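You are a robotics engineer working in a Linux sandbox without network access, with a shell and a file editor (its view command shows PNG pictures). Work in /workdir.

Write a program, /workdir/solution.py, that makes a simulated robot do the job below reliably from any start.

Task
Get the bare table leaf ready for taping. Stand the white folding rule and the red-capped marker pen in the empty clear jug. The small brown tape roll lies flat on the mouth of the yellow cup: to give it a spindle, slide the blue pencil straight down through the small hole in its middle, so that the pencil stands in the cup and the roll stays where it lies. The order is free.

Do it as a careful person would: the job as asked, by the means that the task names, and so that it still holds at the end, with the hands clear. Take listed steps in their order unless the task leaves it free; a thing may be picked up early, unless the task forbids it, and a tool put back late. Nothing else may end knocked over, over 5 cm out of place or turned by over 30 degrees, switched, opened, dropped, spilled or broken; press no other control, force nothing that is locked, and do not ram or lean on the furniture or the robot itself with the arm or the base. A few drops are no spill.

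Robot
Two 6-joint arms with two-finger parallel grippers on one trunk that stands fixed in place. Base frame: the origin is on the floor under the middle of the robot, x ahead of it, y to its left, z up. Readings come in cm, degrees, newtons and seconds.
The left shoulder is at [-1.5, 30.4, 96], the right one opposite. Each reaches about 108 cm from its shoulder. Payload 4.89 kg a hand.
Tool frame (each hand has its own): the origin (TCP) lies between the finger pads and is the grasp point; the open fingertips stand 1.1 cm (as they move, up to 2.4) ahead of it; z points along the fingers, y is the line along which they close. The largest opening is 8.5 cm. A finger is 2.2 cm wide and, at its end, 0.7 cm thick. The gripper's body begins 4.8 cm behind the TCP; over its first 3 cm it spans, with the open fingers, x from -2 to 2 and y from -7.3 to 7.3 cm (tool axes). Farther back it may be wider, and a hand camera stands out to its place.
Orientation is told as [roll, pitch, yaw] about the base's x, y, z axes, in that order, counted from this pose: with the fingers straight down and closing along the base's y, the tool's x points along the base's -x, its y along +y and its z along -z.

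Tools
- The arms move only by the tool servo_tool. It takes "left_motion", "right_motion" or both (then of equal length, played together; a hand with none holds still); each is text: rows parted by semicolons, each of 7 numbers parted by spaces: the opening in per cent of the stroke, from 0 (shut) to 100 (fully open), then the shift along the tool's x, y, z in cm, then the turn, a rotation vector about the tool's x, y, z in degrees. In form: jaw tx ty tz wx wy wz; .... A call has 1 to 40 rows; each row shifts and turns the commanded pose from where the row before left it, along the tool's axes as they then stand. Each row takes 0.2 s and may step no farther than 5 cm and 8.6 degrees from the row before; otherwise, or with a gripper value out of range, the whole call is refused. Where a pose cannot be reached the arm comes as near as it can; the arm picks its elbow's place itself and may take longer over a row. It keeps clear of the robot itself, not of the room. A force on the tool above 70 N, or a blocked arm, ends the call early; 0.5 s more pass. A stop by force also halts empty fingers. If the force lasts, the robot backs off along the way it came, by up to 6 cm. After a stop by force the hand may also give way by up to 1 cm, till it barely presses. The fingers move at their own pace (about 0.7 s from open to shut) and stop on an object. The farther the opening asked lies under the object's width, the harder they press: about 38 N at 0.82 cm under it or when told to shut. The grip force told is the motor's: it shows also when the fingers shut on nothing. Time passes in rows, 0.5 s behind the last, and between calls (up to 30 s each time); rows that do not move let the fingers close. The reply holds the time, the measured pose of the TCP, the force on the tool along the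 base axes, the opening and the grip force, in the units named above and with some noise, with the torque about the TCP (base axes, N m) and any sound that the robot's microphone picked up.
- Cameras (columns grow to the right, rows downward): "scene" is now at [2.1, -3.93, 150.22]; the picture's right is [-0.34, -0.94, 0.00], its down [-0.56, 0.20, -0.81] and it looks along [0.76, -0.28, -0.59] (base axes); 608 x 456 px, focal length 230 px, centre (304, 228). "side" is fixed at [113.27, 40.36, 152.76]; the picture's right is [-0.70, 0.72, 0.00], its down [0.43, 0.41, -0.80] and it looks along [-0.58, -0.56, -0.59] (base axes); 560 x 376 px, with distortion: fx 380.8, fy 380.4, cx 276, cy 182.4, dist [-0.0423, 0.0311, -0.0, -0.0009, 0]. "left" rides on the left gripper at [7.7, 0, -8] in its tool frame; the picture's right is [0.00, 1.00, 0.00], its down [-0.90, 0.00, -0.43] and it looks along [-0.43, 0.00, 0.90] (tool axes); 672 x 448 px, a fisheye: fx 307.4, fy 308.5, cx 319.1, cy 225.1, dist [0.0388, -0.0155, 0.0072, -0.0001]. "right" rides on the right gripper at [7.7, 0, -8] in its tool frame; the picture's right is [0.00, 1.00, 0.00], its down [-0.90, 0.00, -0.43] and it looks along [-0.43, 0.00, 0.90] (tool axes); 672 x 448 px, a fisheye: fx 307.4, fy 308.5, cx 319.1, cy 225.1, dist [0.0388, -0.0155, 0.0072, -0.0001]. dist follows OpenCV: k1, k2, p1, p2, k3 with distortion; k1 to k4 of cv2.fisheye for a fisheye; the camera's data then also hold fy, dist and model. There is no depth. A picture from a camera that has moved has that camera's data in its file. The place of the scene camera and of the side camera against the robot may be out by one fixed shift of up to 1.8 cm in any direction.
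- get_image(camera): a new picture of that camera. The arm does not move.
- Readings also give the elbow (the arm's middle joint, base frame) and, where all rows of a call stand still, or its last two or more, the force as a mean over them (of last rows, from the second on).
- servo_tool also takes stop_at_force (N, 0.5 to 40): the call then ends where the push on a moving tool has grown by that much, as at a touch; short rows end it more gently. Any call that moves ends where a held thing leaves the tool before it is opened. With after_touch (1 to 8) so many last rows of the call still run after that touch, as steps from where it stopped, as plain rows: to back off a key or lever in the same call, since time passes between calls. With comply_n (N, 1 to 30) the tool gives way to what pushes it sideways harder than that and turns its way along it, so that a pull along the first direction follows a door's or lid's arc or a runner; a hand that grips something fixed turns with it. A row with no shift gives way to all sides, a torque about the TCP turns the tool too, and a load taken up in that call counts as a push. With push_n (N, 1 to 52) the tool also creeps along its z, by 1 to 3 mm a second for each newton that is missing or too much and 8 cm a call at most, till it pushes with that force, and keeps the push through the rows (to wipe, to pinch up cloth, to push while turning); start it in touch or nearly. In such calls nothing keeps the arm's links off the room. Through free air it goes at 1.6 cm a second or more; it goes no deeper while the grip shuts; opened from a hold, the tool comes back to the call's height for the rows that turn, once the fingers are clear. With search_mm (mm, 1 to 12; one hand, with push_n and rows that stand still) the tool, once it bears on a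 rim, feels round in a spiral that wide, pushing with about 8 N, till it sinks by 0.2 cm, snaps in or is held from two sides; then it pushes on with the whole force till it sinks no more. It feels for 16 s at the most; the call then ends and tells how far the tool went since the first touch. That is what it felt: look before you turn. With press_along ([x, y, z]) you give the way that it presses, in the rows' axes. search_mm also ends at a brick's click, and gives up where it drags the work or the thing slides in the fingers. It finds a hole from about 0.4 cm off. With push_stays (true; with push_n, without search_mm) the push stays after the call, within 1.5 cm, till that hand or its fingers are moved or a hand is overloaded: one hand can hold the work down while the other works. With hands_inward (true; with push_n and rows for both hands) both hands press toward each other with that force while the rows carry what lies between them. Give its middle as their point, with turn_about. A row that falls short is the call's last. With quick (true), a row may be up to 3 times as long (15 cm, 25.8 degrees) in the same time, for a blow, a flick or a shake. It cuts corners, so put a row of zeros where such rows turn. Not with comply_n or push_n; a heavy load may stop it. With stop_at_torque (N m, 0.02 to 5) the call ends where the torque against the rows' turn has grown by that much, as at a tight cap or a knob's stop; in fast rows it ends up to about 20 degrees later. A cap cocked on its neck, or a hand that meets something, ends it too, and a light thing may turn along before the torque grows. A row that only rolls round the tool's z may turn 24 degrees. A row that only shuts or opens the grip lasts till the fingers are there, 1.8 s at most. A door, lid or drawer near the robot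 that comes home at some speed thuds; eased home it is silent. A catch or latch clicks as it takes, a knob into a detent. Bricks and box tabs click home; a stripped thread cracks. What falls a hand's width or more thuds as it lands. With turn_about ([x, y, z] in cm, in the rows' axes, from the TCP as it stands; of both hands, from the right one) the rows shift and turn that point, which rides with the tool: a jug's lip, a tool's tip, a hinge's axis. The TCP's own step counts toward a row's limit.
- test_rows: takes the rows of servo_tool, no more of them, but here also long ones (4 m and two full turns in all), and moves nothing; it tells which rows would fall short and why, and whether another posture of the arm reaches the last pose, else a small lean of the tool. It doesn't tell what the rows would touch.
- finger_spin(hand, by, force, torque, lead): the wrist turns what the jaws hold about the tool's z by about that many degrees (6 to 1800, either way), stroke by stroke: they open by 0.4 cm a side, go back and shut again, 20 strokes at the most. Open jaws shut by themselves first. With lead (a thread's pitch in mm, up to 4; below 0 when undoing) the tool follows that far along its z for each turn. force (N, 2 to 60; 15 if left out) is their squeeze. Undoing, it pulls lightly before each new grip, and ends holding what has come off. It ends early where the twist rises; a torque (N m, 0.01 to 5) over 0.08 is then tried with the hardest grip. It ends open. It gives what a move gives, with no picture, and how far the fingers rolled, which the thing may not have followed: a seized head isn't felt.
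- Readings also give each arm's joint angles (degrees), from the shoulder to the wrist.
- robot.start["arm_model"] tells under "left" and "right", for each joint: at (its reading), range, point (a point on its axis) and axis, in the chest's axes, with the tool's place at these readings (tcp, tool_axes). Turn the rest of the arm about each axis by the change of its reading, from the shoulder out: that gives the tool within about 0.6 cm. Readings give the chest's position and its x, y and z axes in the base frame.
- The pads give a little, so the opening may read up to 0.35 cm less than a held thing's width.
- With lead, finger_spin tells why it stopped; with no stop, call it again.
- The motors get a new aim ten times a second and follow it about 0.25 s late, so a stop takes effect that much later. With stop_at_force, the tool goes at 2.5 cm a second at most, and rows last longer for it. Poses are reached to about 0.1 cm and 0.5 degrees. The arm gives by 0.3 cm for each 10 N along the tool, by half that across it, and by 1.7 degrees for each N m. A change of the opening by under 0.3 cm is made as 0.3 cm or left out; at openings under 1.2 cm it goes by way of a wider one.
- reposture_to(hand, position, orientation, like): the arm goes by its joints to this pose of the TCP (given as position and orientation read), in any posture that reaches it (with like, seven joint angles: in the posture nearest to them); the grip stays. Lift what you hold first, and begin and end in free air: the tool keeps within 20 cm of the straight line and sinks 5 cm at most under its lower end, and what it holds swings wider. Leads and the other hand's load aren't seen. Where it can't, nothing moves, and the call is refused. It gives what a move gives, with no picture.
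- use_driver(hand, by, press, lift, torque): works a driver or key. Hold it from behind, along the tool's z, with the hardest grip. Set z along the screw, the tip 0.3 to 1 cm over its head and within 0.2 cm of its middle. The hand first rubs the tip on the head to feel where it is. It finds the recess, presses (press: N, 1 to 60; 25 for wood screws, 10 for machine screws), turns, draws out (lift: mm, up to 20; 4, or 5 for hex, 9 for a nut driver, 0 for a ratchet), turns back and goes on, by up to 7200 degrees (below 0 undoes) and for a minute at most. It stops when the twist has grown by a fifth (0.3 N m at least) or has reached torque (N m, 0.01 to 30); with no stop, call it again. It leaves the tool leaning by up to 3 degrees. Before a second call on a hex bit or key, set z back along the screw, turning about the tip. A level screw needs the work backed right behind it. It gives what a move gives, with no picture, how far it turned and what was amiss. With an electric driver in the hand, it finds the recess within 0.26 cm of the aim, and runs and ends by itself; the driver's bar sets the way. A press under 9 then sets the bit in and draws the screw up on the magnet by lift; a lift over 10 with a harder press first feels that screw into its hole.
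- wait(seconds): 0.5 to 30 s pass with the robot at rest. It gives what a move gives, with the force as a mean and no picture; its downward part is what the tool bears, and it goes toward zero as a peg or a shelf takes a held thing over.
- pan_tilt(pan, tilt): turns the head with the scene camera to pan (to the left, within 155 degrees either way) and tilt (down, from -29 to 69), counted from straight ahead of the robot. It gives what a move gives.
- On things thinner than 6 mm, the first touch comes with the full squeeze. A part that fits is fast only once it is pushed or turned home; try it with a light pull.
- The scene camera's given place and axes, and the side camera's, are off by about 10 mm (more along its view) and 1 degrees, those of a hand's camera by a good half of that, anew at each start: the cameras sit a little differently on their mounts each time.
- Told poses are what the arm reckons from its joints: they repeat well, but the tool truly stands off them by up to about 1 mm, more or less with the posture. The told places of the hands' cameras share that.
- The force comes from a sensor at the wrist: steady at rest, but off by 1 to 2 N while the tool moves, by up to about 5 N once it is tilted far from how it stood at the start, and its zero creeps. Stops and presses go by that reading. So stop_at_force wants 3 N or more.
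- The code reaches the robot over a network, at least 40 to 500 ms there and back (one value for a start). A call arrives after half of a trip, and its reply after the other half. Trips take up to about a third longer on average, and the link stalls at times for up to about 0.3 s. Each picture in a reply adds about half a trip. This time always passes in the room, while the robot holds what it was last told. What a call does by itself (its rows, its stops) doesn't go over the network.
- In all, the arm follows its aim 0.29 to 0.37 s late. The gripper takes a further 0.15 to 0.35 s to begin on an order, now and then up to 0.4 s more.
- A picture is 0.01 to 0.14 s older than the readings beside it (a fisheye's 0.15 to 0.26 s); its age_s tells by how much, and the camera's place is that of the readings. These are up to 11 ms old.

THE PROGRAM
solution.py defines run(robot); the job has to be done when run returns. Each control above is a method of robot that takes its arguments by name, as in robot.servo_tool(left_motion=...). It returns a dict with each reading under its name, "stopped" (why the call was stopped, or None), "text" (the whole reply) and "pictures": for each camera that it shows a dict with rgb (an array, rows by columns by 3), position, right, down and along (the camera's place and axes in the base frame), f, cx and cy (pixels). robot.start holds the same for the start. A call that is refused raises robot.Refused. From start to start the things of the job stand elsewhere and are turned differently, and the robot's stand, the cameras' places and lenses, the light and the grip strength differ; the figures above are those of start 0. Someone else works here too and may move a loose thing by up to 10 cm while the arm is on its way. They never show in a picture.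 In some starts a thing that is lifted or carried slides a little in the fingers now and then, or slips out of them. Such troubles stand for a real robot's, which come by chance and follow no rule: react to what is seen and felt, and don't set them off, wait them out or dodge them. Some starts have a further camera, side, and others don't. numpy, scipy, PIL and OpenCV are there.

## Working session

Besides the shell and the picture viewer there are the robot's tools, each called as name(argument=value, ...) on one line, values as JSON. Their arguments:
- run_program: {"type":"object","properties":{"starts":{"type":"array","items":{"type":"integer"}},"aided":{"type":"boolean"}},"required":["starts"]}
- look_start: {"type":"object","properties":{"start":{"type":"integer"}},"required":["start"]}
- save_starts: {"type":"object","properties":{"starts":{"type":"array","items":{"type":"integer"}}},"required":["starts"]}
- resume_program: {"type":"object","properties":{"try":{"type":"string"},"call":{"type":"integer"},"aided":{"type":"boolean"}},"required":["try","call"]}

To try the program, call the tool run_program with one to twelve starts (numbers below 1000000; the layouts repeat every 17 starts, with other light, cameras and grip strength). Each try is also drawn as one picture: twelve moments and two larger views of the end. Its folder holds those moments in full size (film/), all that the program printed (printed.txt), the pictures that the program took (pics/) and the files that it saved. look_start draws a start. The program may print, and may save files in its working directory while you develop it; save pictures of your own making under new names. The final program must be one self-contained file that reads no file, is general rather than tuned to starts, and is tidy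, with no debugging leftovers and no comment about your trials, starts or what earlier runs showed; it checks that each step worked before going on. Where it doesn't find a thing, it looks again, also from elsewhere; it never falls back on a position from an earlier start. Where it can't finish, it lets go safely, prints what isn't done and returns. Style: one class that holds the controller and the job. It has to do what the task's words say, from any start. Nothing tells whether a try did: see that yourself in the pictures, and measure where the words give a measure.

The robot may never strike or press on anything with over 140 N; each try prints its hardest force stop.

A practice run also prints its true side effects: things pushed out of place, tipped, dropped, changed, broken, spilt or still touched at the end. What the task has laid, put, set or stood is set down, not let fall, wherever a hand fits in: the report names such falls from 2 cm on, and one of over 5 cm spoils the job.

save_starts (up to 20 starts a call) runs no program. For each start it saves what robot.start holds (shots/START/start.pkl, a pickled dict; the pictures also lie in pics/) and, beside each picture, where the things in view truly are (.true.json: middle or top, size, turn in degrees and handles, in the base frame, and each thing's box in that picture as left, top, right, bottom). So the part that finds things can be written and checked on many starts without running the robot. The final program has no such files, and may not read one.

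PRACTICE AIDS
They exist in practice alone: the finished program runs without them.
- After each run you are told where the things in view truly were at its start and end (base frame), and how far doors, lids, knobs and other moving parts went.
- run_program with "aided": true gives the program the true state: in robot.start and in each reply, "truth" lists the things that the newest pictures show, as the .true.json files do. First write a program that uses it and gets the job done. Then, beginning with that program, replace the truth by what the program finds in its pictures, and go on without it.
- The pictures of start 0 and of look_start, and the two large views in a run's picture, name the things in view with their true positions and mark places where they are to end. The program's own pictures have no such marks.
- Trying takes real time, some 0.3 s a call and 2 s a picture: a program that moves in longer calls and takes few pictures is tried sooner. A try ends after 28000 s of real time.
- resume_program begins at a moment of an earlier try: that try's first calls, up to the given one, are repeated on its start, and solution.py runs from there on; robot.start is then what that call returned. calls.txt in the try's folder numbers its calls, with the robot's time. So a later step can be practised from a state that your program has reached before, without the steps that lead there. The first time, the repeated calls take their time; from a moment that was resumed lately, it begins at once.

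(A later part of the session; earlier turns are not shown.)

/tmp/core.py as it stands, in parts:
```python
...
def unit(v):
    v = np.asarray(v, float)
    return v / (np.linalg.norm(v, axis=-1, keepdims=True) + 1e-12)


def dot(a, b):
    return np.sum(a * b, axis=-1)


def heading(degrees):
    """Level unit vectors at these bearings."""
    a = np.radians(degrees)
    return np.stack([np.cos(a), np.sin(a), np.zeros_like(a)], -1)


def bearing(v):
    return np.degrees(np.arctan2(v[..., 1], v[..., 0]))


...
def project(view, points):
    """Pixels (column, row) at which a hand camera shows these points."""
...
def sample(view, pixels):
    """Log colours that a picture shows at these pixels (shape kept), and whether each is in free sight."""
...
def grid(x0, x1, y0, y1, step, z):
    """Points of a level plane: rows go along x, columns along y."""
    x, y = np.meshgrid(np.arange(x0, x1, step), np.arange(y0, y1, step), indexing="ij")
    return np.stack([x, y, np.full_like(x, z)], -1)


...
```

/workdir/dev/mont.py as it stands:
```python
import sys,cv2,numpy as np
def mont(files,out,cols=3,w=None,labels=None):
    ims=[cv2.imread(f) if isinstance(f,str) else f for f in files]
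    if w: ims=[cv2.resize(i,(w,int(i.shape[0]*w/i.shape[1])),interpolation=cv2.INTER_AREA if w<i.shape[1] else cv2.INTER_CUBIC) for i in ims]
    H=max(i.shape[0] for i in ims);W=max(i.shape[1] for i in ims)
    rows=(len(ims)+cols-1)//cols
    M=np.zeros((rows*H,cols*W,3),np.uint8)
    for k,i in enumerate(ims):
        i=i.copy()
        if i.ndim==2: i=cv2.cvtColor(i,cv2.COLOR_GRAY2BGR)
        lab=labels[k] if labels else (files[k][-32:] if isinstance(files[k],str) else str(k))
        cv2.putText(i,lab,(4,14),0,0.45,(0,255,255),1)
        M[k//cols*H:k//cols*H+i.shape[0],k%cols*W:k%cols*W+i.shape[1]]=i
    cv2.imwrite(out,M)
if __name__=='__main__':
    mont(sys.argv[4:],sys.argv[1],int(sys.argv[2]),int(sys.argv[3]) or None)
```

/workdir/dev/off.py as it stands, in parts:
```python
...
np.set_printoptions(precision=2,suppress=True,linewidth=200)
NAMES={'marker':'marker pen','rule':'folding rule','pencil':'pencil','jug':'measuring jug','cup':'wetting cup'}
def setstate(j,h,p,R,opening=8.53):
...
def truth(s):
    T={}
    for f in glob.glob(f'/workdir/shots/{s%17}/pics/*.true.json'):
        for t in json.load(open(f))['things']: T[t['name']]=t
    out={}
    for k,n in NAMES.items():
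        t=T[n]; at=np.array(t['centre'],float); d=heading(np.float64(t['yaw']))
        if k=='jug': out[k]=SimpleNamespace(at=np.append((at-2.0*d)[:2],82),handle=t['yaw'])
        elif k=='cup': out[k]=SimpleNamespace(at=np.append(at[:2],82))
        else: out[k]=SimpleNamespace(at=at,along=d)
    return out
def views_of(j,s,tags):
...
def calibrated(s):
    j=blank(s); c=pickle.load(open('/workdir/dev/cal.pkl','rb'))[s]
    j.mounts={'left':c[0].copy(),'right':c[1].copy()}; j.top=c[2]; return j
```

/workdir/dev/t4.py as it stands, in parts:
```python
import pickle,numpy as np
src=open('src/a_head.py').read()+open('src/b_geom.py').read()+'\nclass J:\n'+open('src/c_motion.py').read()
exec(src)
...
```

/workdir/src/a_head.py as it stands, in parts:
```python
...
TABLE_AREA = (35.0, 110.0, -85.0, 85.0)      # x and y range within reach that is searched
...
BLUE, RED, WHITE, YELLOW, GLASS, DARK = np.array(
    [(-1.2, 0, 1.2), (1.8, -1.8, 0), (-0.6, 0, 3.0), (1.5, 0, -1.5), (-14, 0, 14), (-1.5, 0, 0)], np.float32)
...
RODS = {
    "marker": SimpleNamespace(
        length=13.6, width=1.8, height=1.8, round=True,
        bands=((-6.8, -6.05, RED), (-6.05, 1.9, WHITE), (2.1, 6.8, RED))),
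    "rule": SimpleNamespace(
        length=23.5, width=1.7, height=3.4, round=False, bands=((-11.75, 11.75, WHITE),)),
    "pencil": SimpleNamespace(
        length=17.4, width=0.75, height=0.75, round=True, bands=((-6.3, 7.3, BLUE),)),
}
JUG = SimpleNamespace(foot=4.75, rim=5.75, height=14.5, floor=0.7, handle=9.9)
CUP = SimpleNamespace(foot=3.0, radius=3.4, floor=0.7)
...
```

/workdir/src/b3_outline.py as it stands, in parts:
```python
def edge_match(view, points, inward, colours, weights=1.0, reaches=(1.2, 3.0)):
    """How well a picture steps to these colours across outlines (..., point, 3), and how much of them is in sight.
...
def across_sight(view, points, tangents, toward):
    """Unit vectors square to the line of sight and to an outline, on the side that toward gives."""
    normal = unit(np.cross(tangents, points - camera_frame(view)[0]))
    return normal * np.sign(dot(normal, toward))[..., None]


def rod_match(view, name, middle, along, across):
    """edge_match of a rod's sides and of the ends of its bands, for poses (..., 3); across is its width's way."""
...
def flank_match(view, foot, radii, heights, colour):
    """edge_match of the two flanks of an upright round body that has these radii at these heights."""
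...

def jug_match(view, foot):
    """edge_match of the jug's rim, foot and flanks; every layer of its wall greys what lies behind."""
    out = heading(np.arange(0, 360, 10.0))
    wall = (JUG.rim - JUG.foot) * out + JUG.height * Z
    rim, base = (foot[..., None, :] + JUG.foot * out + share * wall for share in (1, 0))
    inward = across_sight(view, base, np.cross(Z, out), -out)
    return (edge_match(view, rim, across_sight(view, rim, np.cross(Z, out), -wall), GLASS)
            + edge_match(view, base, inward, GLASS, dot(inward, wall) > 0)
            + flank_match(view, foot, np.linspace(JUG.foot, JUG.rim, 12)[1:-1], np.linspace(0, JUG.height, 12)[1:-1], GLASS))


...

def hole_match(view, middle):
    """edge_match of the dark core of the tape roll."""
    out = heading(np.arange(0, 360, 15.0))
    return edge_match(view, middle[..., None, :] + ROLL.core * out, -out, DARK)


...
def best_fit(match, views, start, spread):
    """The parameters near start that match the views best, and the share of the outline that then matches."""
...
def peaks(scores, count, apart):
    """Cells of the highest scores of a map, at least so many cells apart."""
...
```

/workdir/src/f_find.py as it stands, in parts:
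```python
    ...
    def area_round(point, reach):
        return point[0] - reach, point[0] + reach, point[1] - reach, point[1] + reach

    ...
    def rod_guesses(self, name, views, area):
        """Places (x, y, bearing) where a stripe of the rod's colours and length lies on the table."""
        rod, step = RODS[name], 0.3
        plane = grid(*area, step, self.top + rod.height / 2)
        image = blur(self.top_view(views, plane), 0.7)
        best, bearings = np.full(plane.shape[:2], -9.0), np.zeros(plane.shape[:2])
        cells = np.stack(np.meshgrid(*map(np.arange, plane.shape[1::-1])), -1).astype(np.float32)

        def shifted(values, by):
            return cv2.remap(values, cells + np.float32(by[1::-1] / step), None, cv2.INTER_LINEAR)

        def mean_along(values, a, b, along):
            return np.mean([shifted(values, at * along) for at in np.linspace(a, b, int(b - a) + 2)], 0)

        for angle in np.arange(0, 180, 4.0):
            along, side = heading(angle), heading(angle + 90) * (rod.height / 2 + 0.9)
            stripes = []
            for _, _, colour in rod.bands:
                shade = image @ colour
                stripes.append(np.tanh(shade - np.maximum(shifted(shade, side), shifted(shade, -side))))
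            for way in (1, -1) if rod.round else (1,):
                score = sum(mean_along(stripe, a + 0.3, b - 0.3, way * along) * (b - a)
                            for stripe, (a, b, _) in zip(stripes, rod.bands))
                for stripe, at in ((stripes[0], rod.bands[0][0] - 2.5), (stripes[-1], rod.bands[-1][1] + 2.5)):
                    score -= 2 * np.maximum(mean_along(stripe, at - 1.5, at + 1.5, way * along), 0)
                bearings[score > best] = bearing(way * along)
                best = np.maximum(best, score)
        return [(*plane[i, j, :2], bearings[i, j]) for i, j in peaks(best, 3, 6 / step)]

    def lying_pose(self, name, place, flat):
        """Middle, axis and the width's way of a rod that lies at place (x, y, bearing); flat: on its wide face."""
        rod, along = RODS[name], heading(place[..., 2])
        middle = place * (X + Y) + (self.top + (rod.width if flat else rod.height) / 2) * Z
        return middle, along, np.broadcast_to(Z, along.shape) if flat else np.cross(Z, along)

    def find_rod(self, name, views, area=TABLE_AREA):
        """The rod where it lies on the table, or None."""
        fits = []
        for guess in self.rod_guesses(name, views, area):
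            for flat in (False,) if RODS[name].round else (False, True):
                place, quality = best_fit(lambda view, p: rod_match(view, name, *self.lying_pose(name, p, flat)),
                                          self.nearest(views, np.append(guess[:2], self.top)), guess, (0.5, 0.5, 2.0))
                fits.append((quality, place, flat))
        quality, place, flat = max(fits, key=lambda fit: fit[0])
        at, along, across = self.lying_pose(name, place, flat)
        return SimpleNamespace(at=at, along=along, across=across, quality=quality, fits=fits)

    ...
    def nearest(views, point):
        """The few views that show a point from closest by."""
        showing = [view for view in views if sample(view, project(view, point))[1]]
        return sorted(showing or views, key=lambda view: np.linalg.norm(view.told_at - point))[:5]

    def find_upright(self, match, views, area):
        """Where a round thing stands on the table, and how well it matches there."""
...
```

View /tmp/a.png

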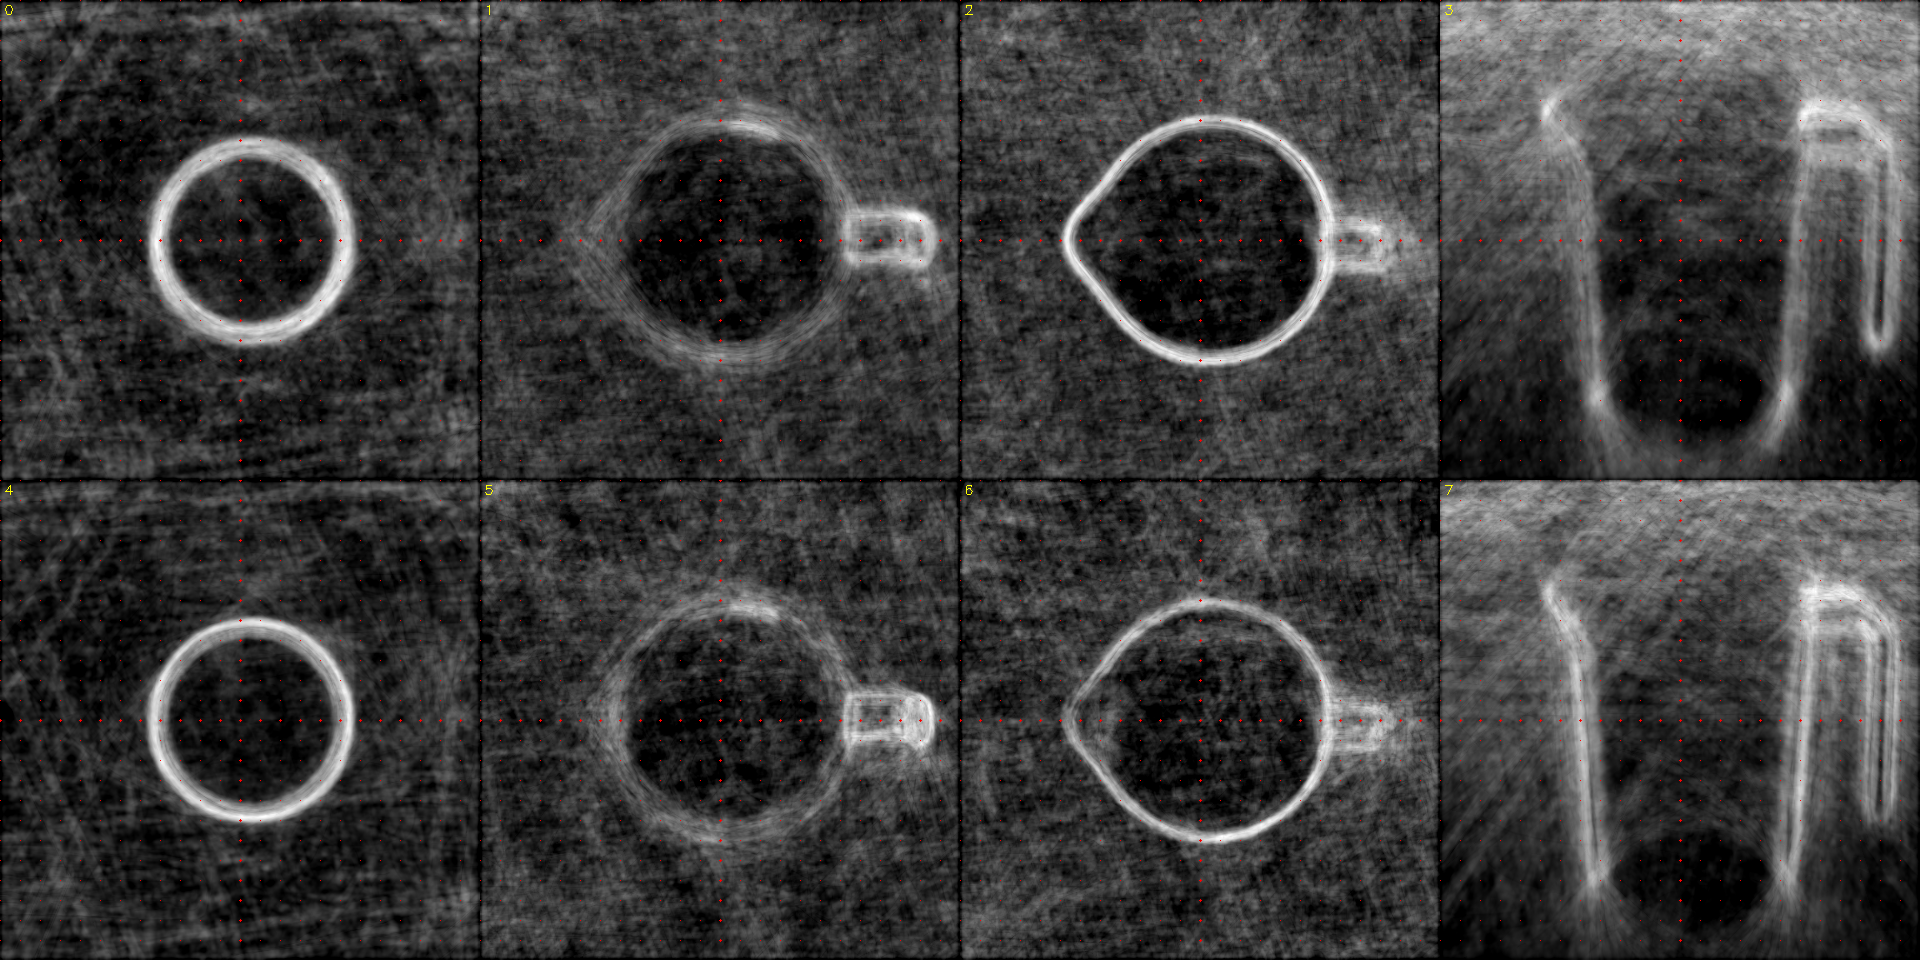

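```bash
cd /workdir; python3 - <<'E'
p='src/a_head.py'; s=open(p).read()
s=s.replace("JUG = SimpleNamespace(foot=4.75, rim=5.75, height=14.5, floor=0.7, handle=9.9)","JUG = SimpleNamespace(foot=5.05, rim=6.1, height=14.5, floor=0.7, wall=0.3, spout=1.2, handle=9.4)")
s=s.replace("""length=17.4, width=0.75, height=0.75, round=True, bands=((-6.3, 7.3, BLUE),)),""","""length=17.4, width=0.75, height=0.75, round=True,
        bands=((-8.7, -7.7, RED), (-7.7, -6.3, WHITE), (-6.3, 7.3, BLUE))),""")
open(p,'w').write(s)
p='src/b3_outline.py'; s=open(p).read()
old=s[s.index('def jug_match('):s.index('def hole_match(')]
new='''def jug_match(view, foot, handle=None):
    """edge_match of the clear jug, with its spout and handle if their bearing is given. Each layer greys what is behind."""
    bearings = np.arange(0, 360, 10.0)
    out, foot = heading(bearings), foot[..., None, :]
    wall, base = (JUG.rim - JUG.foot) * out + JUG.height * Z, foot + JUG.foot * out
    rim, inward = base + wall, across_sight(view, base, np.cross(Z, out), -out)
    rise = np.linspace(0.1, 0.8, 10)
    total = edge_match(view, base, inward, GLASS, dot(inward, wall) > 0)
    total = total + flank_match(view, foot[..., 0, :], JUG.foot + (JUG.rim - JUG.foot) * rise, JUG.height * rise, GLASS)
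    if handle is not None:
        handle = np.asarray(handle)[..., None]
        rim = rim + out * JUG.spout * np.exp(-(((bearings - handle) % 360 - 180) / 22) ** 2)[..., None]
        reach, height = np.array([(6.6, 13.2), (7.4, 13.2), (8.2, 13.2), (9, 13)] + [(JUG.handle, z) for z in (12, 10, 8, 6, 4)]).T
        spine = foot + reach[:, None] * heading(handle) + height[:, None] * Z
        tangents = np.where(height[:, None] > 12.5, heading(handle), Z)
        for side in (heading(handle + 90), heading(handle - 90)):
            normal = across_sight(view, spine, tangents, side)
            total = total + edge_match(view, spine + normal * (0.5 + 0.8 * dot(normal, side)[..., None]), -normal, GLASS)
    return total + edge_match(view, rim, across_sight(view, rim, np.cross(Z, out), -wall), GLASS)


'''
s=s.replace(old,new); open(p,'w').write(s)
p='src/f_find.py'; s=open(p).read()
s=s.replace("""        for guess in self.rod_guesses(name, views, area):
            for flat in (False,) if RODS[name].round else (False, True):
                place, quality = best_fit(lambda view, p: rod_match(view, name, *self.lying_pose(name, p, flat)),
                                          self.nearest(views, np.append(guess[:2], self.top)), guess, (0.5, 0.5, 2.0))
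                fits.append((quality, place, flat))""","""        for guess in self.rod_guesses(name, views, area):
            for flat, swing in ((False, 0), (False, 180) if RODS[name].round else (True, 0)):
                place, quality = best_fit(lambda view, p: rod_match(view, name, *self.lying_pose(name, p, flat)),
                                          self.nearest(views, np.append(guess[:2], self.top)),
                                          np.add(guess, (0, 0, swing)), (0.6, 0.6, 2.0))
                fits.append((quality, place, flat))""")
s=s.replace("peaks(best, 3, 6 / step)","peaks(best, 4, 10 / step)")
s+='''
    def find_jug(self, views, area=TABLE_AREA):
        jug = self.find_upright(jug_match, views, area)
        views, bearings = self.nearest(views, jug.at), np.arange(0, 360, 4.0)
        scores = sum(jug_match(view, np.tile(jug.at, (len(bearings), 1)), bearings)[0] for view in views)
        place, quality = best_fit(lambda view, p: jug_match(view, p * (X + Y) + self.top * Z, p[:, 2]), views,
                                  [*jug.at[:2], bearings[scores.argmax()]], (0.2, 0.2, 3))
        return SimpleNamespace(at=place * (X + Y) + self.top * Z, handle=place[2], quality=quality, fits=jug.fits, scores=scores)
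'''
open(p,'w').write(s)
p='dev/off.py'; s=open(p).read()
open(p,'w').write(s.replace("at-2.0*d","at-1.45*d"))
E
cd dev; cat > t8.py <<'E'
from off import *
single=os.environ.get('ONE')
for s in map(int,sys.argv[1:]) if len(sys.argv)>1 else range(17):
    j=calibrated(s); V=views_of(j,s,['survey']); T=truth(s); out='%2d '%s
    def get(n):
        if not single: return V,TABLE_AREA
        return views_of(j,s,[NAMES[n]]), j.area_round(T[n].at+[3,-4,0],25 if n in RODS else 12)
    for n in RODS:
        W,A=get(n)
        if not W: continue
        t0=time.time(); r=j.find_rod(n,W,A); t=T[n]; e=r.at-t.at
        q=[max([f[0] for f in r.fits if np.linalg.norm(f[1][:2]-r.at[:2])>4]+[0]), max([f[0] for f in r.fits if f[0]<r.quality]+[0])]
        out+='| %s %5.2f %5.2f %4.1f a%6.1f q%.2f/%.2f/%.2f'%(n[0],e@t.along,e@np.cross(Z,t.along),e[2],(bearing(r.along)-bearing(t.along)+90)%(360 if n!='rule' else 180)-90,r.quality,q[1],q[0])
    for n in ('jug','cup'):
        W,A=get(n)
        if not W: continue
        r=j.find_jug(W,A) if n=='jug' else j.find_upright(cup_match,W,A); e=r.at-T[n].at
        q=max([f[1] for f in r.fits if np.linalg.norm(f[0]-r.at[:2])>1]+[0])
        out+='| %s %5.2f %5.2f q%.2f/%.2f'%(n[0],e[0],e[1],r.quality,q)
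        if n=='jug':
            b=np.arange(0,360,4.); d=np.abs((b-r.handle+180)%360-180); m=np.median(r.scores)
            out+=' h%4.0f %.2f'%((r.handle-T[n].handle+180)%360-180,(r.scores[d>30].max()-m)/(r.scores.max()-m))
    print(out,flush=True)
E
cat > par.sh <<'E'
export OMP_NUM_THREADS=1 OPENBLAS_NUM_THREADS=1; python3 $1 0 1 2 3 4 5 6 7 8 > /tmp/o1 2>&1 & sleep 2; python3 $1 9 10 11 12 13 14 15 16 > /tmp/o2 2>&1; wait; cat /tmp/o1 /tmp/o2
E
bash par.sh t8.py; ONE=1 bash par.sh t8.py
```

```text
 0 | m  0.04  0.13  0.1 a   0.2 q0.83/0.63/0.29| r  0.15 -0.10  0.1 a  -0.7 q0.95/0.77/0.57| p  0.17 -0.02  0.0 a   0.3 q0.62/0.53/0.20| j  0.50  0.18 q0.34/0.23 h  -5 0.41| c  0.04 -0.09 q0.81/0.09
 1 | m -0.09  0.22  0.0 a  -0.9 q0.67/0.28/0.28| r  0.01 -0.17  0.0 a   0.2 q0.95/0.66/0.66| p -0.13 -0.06  0.0 a  -0.5 q0.55/0.55/0.28| j  0.59  0.21 q0.33/0.28 h   4 0.40| c  0.02  0.12 q0.64/0.10
 2 | m -0.23 -0.11  0.1 a  -0.4 q0.73/0.28/0.28| r -0.19  0.11  0.1 a  -0.4 q0.94/0.83/0.55| p  0.15  0.14  0.1 a   0.5 q0.60/0.52/0.22| j -0.15  0.16 q0.41/0.22 h  -1 0.31| c -0.11  0.16 q0.59/0.10
 3 | m -0.06  0.22 -0.0 a   0.1 q0.87/0.62/0.62| r  0.07 -0.07 -0.0 a   0.1 q0.90/0.71/0.71| p -0.05  0.02 -0.0 a  -0.4 q0.53/0.48/0.19| j  0.62 -0.15 q0.39/0.21 h   3 0.36| c  0.15  0.05 q0.86/0.14
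 4 | m -0.12  0.16  0.0 a  -1.2 q0.82/0.60/0.60| r  0.03 -0.26  0.0 a   0.1 q0.86/0.74/0.54| p -0.26  0.10 -0.0 a 179.6 q0.60/0.60/0.30| j  0.40 -0.30 q0.30/0.23 h   3 0.41| c  0.06 -0.03 q0.66/0.10
 5 | m -0.21 -0.03 -0.0 a  -1.3 q0.65/0.53/0.24| r -0.07 -0.30 -0.0 a   0.2 q0.93/0.62/0.62| p -0.38  0.26 -0.0 a 180.1 q0.52/0.52/0.28| j -27.49 -28.68 q0.27/0.23 h  61 0.84| c  0.20  0.04 q0.67/0.13
 6 | m  0.02  0.09  0.1 a   0.2 q0.78/0.61/0.61| r -0.09  0.02  0.1 a   0.3 q0.92/0.72/0.65| p  0.11 -0.02  0.1 a   0.2 q0.50/0.42/0.15| j -0.11  0.34 q0.41/0.23 h   2 0.48| c -0.09  0.01 q0.81/0.11
 7 | m  0.03  0.08  0.1 a  -0.7 q0.84/0.28/0.28| r  0.15  0.05  0.1 a  -0.2 q0.90/0.61/0.61| p -0.03  0.04  0.0 a   0.0 q0.70/0.63/0.31| j  0.41  0.14 q0.33/0.26 h   1 0.40| c  0.16 -0.11 q0.80/0.13
 8 | m -0.05 -0.01 -0.0 a  -0.9 q0.81/0.26/0.20| r  0.09 -0.13 -0.0 a  -0.1 q0.94/0.90/0.54| p  0.07 -0.11 -0.0 a   0.2 q0.60/0.54/0.29| j  0.21  0.13 q0.42/0.21 h  -1 0.28| c  0.00  0.05 q0.70/0.12
 9 | m  0.03  0.31  0.0 a  -0.9 q0.76/0.24/0.21| r  0.01  0.09  0.0 a  -0.1 q0.91/0.70/0.70| p  0.09  0.13  0.0 a  -0.7 q0.66/0.54/0.19| j  0.24 -0.21 q0.34/0.10 h  -2 0.93| c  0.09  0.05 q0.63/0.15
10 | m -0.07  0.07  0.1 a  -0.2 q0.78/0.31/0.31| r  0.02  0.02  0.1 a   0.2 q0.94/0.80/0.68| p -0.03  0.09  0.1 a  -0.8 q0.54/0.50/0.15| j  0.45 -0.12 q0.37/0.21 h   5 0.63| c -0.07 -0.00 q0.81/0.12
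11 | m -0.08  0.16  0.1 a  -0.1 q0.83/0.61/0.61| r 61.84 73.08 -0.8 a  59.1 q0.62/0.58/0.58| p -0.09  0.02  0.0 a  -0.3 q0.65/0.57/0.16| j -29.79 50.13 q0.22/0.21 h  66 0.81| c -0.02 -0.06 q0.68/0.11
12 | m  0.01  0.22  0.1 a  -0.3 q0.82/0.29/0.29| r -0.06  0.11  0.1 a   0.0 q0.92/0.77/0.68| p  0.22  0.03  0.1 a   0.4 q0.44/0.43/0.20| j  0.60  0.43 q0.37/0.24 h  -1 0.51| c -0.14 -0.02 q0.76/0.08
13 | m -0.12  0.08  0.1 a  -0.8 q0.89/0.63/0.63| r  0.20 -0.15  0.1 a   0.9 q0.90/0.90/0.67| p  0.15 -0.04  0.0 a   0.5 q0.61/0.60/0.24| j  0.16 -0.15 q0.47/0.14 h  -0 0.36| c  0.04  0.18 q0.71/0.07
14 | m  0.11  0.05  0.0 a   0.0 q0.85/0.62/0.62| r  0.15 -0.15  0.0 a   0.1 q0.94/0.64/0.64| p -0.05  0.00  0.0 a  -0.3 q0.64/0.55/0.18| j  0.64  0.03 q0.34/0.28 h   5 0.45| c -0.08  0.09 q0.62/0.10
15 | m  0.01  0.25  0.0 a  -0.6 q0.82/0.66/0.23| r  0.06 -0.10  0.0 a  -0.2 q0.89/0.73/0.36| p  0.20 -0.03 -0.0 a  -0.7 q0.58/0.52/0.25| j  0.50  0.17 q0.37/0.28 h  -0 0.51| c -0.10  0.09 q0.70/0.12
16 | m -0.09  0.04  0.0 a  -0.4 q0.81/0.33/0.33| r  0.06  0.03  0.0 a  -0.2 q0.93/0.76/0.67| p -0.07  0.02  0.0 a  -0.7 q0.60/0.52/0.16| j  0.60 -0.17 q0.44/0.26 h   2 0.39| c  0.18 -0.10 q0.83/0.13
 0 | m  0.04  0.14  0.1 a   0.2 q0.84/0.29/0.29| r  0.13  0.03  0.1 a  -0.2 q0.95/0.59/0.59| p  0.15 -0.02  0.0 a   0.5 q0.67/0.57/0.31| j -0.09 -0.12 q0.46/0.27 h   0 0.54
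 1 | m -0.06  0.24  0.0 a  -1.0 q0.86/0.63/0.63| r  0.07 -0.19  0.0 a   0.0 q0.97/0.62/0.62| p -0.10 -0.07  0.0 a  -0.7 q0.60/0.60/0.29| j  0.39  0.04 q0.48/0.33 h  57 0.66| c  0.02  0.15 q0.59/0.17
 2 | m -0.27 -0.12  0.1 a  -0.2 q0.77/0.57/0.57| r -0.21  0.16  0.1 a  -0.3 q0.92/0.64/0.64| p  0.09  0.13  0.1 a   0.7 q0.61/0.54/0.32| j -0.06  0.39 q0.61/0.21 h   0 0.86| c -0.21  0.07 q0.55/0.15
 3 | r  0.03 -0.16 -0.0 a   0.1 q0.88/0.62/0.62| p -0.05  0.00 -0.0 a  -0.3 q0.70/0.69/0.33| j  0.13  0.05 q0.61/0.35 h   0 0.61| c  0.14  0.04 q0.79/0.12
 4 | m -0.08  0.17  0.0 a  -0.8 q0.82/0.60/0.60| r  0.01 -0.12  0.0 a   0.3 q0.93/0.74/0.74| p  0.06  0.11 -0.0 a  -0.8 q0.61/0.58/0.26| j  0.00 -0.03 q0.52/0.26 h  -0 0.47| c  0.04 -0.01 q0.55/0.14
 5 | r -0.09 -0.32 -0.0 a   0.2 q0.94/0.90/0.66| p -0.35  0.24 -0.0 a 180.3 q0.57/0.56/0.29| j  0.39 -0.13 q0.45/0.25 h  -2 0.91| c  0.23  0.10 q0.58/0.13
 6 | r -0.08  0.07  0.1 a   0.5 q0.89/0.64/0.64| p  0.10 -0.01  0.1 a  -0.6 q0.62/0.59/0.32| j  0.04  0.07 q0.64/0.26 h  -1 0.37| c -0.15  0.02 q0.58/0.25
 7 | m -0.06  0.14  0.1 a  -0.4 q0.84/0.61/0.61| r  0.03 -0.06  0.1 a  -0.1 q0.97/0.78/0.78| p -0.07  0.08  0.0 a   0.2 q0.71/0.64/0.37| j  0.16 -0.01 q0.56/0.28 h 154 0.95| c  0.04 -0.01 q0.62/0.22
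 8 | m  0.01  0.00 -0.0 a  -0.9 q0.85/0.63/0.63| r  0.14 -0.13 -0.0 a  -0.2 q0.97/0.76/0.72| p  0.10 -0.07 -0.0 a   0.3 q0.66/0.58/0.29| j  0.14  0.09 q0.61/0.26 h  -1 0.46| c  0.04  0.13 q0.58/0.19
 9 | m  0.05  0.16  0.0 a  -0.5 q0.84/0.61/0.61| r -0.02  0.13  0.0 a  -0.1 q0.93/0.70/0.70| p  0.11  0.09  0.0 a   0.1 q0.61/0.55/0.23| j  0.08 -0.04 q0.63/0.23 h  -3 0.33| c  0.06  0.06 q0.56/0.16
10 | m -0.05  0.14  0.1 a   0.1 q0.80/0.55/0.55| r  0.08 -0.05  0.1 a   0.2 q0.93/0.92/0.51| p  0.03  0.12  0.1 a  -1.1 q0.62/0.57/0.34| j -0.16  0.05 q0.49/0.38 h  -3 0.60
11 | m -0.04  0.17  0.1 a  -0.5 q0.84/0.62/0.62| r -0.05 -0.08  0.1 a   0.3 q0.98/0.73/0.73| p -0.06  0.03  0.0 a  -0.2 q0.66/0.60/0.29| j -5.50  4.87 q0.29/0.31 h -61 0.85| c  0.03 -0.12 q0.58/0.13
12 | m  0.18  0.17  0.1 a  -0.2 q0.85/0.25/0.24| r -0.02  0.16  0.1 a   0.1 q0.91/0.71/0.71| p  0.19  0.02  0.1 a  -0.1 q0.67/0.60/0.31| j  0.28  0.27 q0.50/0.29 h  -1 0.18| c -0.16 -0.00 q0.58/0.24
13 | m -0.06  0.11  0.1 a  -0.6 q0.87/0.38/0.38| r  0.20 -0.22  0.1 a   0.6 q0.94/0.74/0.74| p  0.15 -0.05  0.0 a   0.5 q0.59/0.56/0.25| j  0.18  0.08 q0.56/0.30 h  -2 0.47| c  0.01  0.23 q0.56/0.13
14 | m  0.13  0.07  0.0 a   0.1 q0.83/0.40/0.40| r  0.21 -0.17  0.0 a   0.2 q0.95/0.94/0.62| p -0.08 -0.01  0.0 a  -0.1 q0.63/0.54/0.33| j -0.14  0.09 q0.43/0.40 h 103 0.74| c -0.11  0.08 q0.57/0.19
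15 | m -0.04  0.15  0.0 a  -0.6 q0.81/0.59/0.25| r  0.08 -0.13  0.0 a  -0.1 q0.88/0.76/0.68| p  0.21 -0.04 -0.0 a  -1.0 q0.61/0.56/0.28| j -0.04  0.07 q0.57/0.27 h   1 0.71| c -0.09  0.13 q0.56/0.15
16 | m -0.04  0.16  0.0 a  -0.4 q0.82/0.62/0.62| r  0.07 -0.06  0.0 a  -0.1 q0.94/0.63/0.63| p -0.05  0.02  0.0 a  -0.9 q0.65/0.59/0.32| c  0.13 -0.07 q0.81/0.23
```

```bash
cd /workdir/dev; cat > t10.py <<'E'
from off import *
import core
acc={}
offs=np.arange(-8,8.1,1)
def prof(view,points,inward,key,sel=None):
    px=project(view,points); n=unit(project(view,points+0.01*inward)-px)
    c,f=sample(view,px+offs[:,None,None]*n); f=f.all(0)
    if sel is not None: f&=sel
    c=c[:,f]; c=c-c[:3].mean(0)
    acc.setdefault(key,[]).append(c)
col={}
for s in range(17):
    j=calibrated(s); T=truth(s); W=views_of(j,s,['measuring jug']); V=views_of(j,s,['survey'])
    foot=T['jug'].at; b=T['jug'].handle+np.arange(-120,121,5.); out=heading(b)
    for kind,vs in (('close',W),('far',j.nearest(V,foot))):
      for v in vs:
        wall=(JUG.rim-JUG.foot)*out+JUG.height*Z; base=foot+JUG.foot*out; rim=base+wall
        inw=across_sight(v,base,np.cross(Z,out),-out); k=dot(inw,wall)>0
        prof(v,base,inw,(kind,'base near'),k); prof(v,base,inw,(kind,'base far'),~k)
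        inw=across_sight(v,rim,np.cross(Z,out),-out); k=dot(inw,wall)<0
        prof(v,rim,inw,(kind,'rim far'),k); prof(v,rim,inw,(kind,'rim near'),~k)
        def fake(view,points,inward,colours,weights=1.0): prof(view,points,inward,(kind,'flank'),np.broadcast_to(weights,len(points))); return 0
        core.edge_match=fake; rise=np.linspace(.1,.8,10)
        core.flank_match(v,foot,JUG.foot+(JUG.rim-JUG.foot)*rise,JUG.height*rise,GLASS)
    for n,parts in (('pencil',(-8.2,-7,-3,3,7.7)),('marker',(-6.4,-4,4.5)),('rule',(-11,-3,5))):
        for v in views_of(j,s,[NAMES[n]]):
            t=T[n]; G=grid(*j.area_round(t.at,8),.3,j.top); c,f=sample(v,project(v,G)); wood=np.median(c[f],0)
            for a in parts:
                c,f=sample(v,project(v,t.at+(a+np.array([-.15,0,.15]))[:,None]*t.along+RODS[n].height/2*Z)); col.setdefault((n,a),[]).append(c.mean(0)-wood)
for k in acc:
    c=np.concatenate(acc[k],1); print(k,c.shape[1])
    print('  B-R',np.round(100*np.median(c[...,2]-c[...,0],1)).astype(int),'iqr',np.round(100*np.subtract(*np.percentile((c[...,2]-c[...,0])[11]-(c[...,2]-c[...,0])[5],[75,25]))))
    print('  lum',np.round(100*np.median(c.mean(-1),1)).astype(int),'iqr',np.round(100*np.subtract(*np.percentile(c.mean(-1)[11]-c.mean(-1)[5],[75,25]))))
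for k in col: print(k,np.median(col[k],0),np.std(np.array(col[k])-np.mean(col[k],1,keepdims=True),0),np.std(np.mean(col[k],1)).round(2))
E
python3 t10.py 2>&1 | tail -50
```

```text
('close', 'base near') 105
  B-R [ 0  0  0  0  1  2  3  5  7 10 11 11 11 12 13 14 16] iqr 11.0
  lum [  0   0   0   0   0   0   0  -2  -6 -16 -19 -21 -23 -18 -14 -13 -11] iqr 20.0
('close', 'base far') 679
  B-R [ 0  0  0  0  0  0  0  0  2  4  6  9 11 12 13 13 13] iqr 8.0
  lum [ 0  0  0 -1 -2 -2 -3 -2  0  5  9 12 15 17 16 15 14] iqr 14.0
('close', 'rim far') 679
  B-R [0 0 0 0 0 0 0 1 2 4 7 9 9 8 7 6 6] iqr 10.0
  lum [  0   0   0   0   0   0   0   0   0  -1  -3  -5  -6  -8 -11 -12 -13] iqr 11.0
('close', 'rim near') 105
  B-R [-1  0  1  1  2  3  4  6  8 12 18 21 21 20 17 17 16] iqr 12.0
  lum [ 0  0  0 -1 -2 -2 -3 -5 -7 -9 -8 -5 -3  4  8  9 10] iqr 28.0
('close', 'flank') 200
  B-R [ 0  0  0  0  0  1  2  3  5  7 10 14 17 19 19 20 20] iqr 11.0
  lum [  0   0   0   0   0   0   0   0  -5 -14 -17 -16 -14 -11  -8  -3   3] iqr 18.0
('far', 'base near') 1429
  B-R [ 0  0  0  0  0  0  1  2  3  5  6  8 10 12 14 14 14] iqr 7.0
  lum [  0   0   0  -1  -1  -1  -2  -2  -4  -6 -10 -13 -14 -13 -12 -12 -11] iqr 12.0
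('far', 'base far') 2617
  B-R [0 0 0 0 0 1 1 2 3 5 5 6 6 6 6 6 6] iqr 8.0
  lum [ 0  0  0 -1 -1 -2 -3 -2  0  3  3  2  1  0 -1 -1 -1] iqr 19.0
('far', 'rim far') 2157
  B-R [0 0 0 0 0 0 0 1 2 4 6 6 5 4 4 4 3] iqr 12.0
  lum [ 0  0  0  0  0  0  0  0  0 -2 -4 -6 -7 -8 -8 -8 -8] iqr 16.0
('far', 'rim near') 1311
  B-R [0 0 0 0 1 1 1 2 4 6 7 7 5 4 2 2 2] iqr 12.0
  lum [ 0  0  0  0  0  0  0 -1 -1  0  2  3  3  3  4  5  5] iqr 21.0
('far', 'flank') 1515
  B-R [ 0  0  0  0  0  0  1  1  2  2  3  4  5  7  8  9 10] iqr 7.0
  lum [  0   0   0   0   0   0   0  -2  -7 -13 -18 -21 -22 -22 -21 -18 -17] iqr 12.0
('pencil', -8.2) [0.24 0.14 0.32] [0.05 0.02 0.04] 0.08
('pencil', -7) [0.07 0.2  0.36] [0.03 0.01 0.04] 0.13
('pencil', -3) [-0.73 -0.24  0.42] [0.07 0.01 0.07] 0.14
('pencil', 3) [-0.71 -0.22  0.41] [0.07 0.01 0.07] 0.11
('pencil', 7.7) [0.2  0.14 0.1 ] [0.06 0.01 0.06] 0.11
('marker', -6.4) [ 0.2  -0.27 -0.08] [0.06 0.05 0.04] 0.1
('marker', -4) [0.35 0.53 0.77] [0.03 0.01 0.03] 0.08
('marker', 4.5) [ 0.17 -0.5  -0.29] [0.05 0.03 0.03] 0.08
('rule', -11) [0.31 0.46 0.65] [0.04 0.02 0.05] 0.1
('rule', -3) [0.33 0.49 0.75] [0.03 0.02 0.05] 0.09
('rule', 5) [0.33 0.5  0.74] [0.04 0.02 0.05] 0.07
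```

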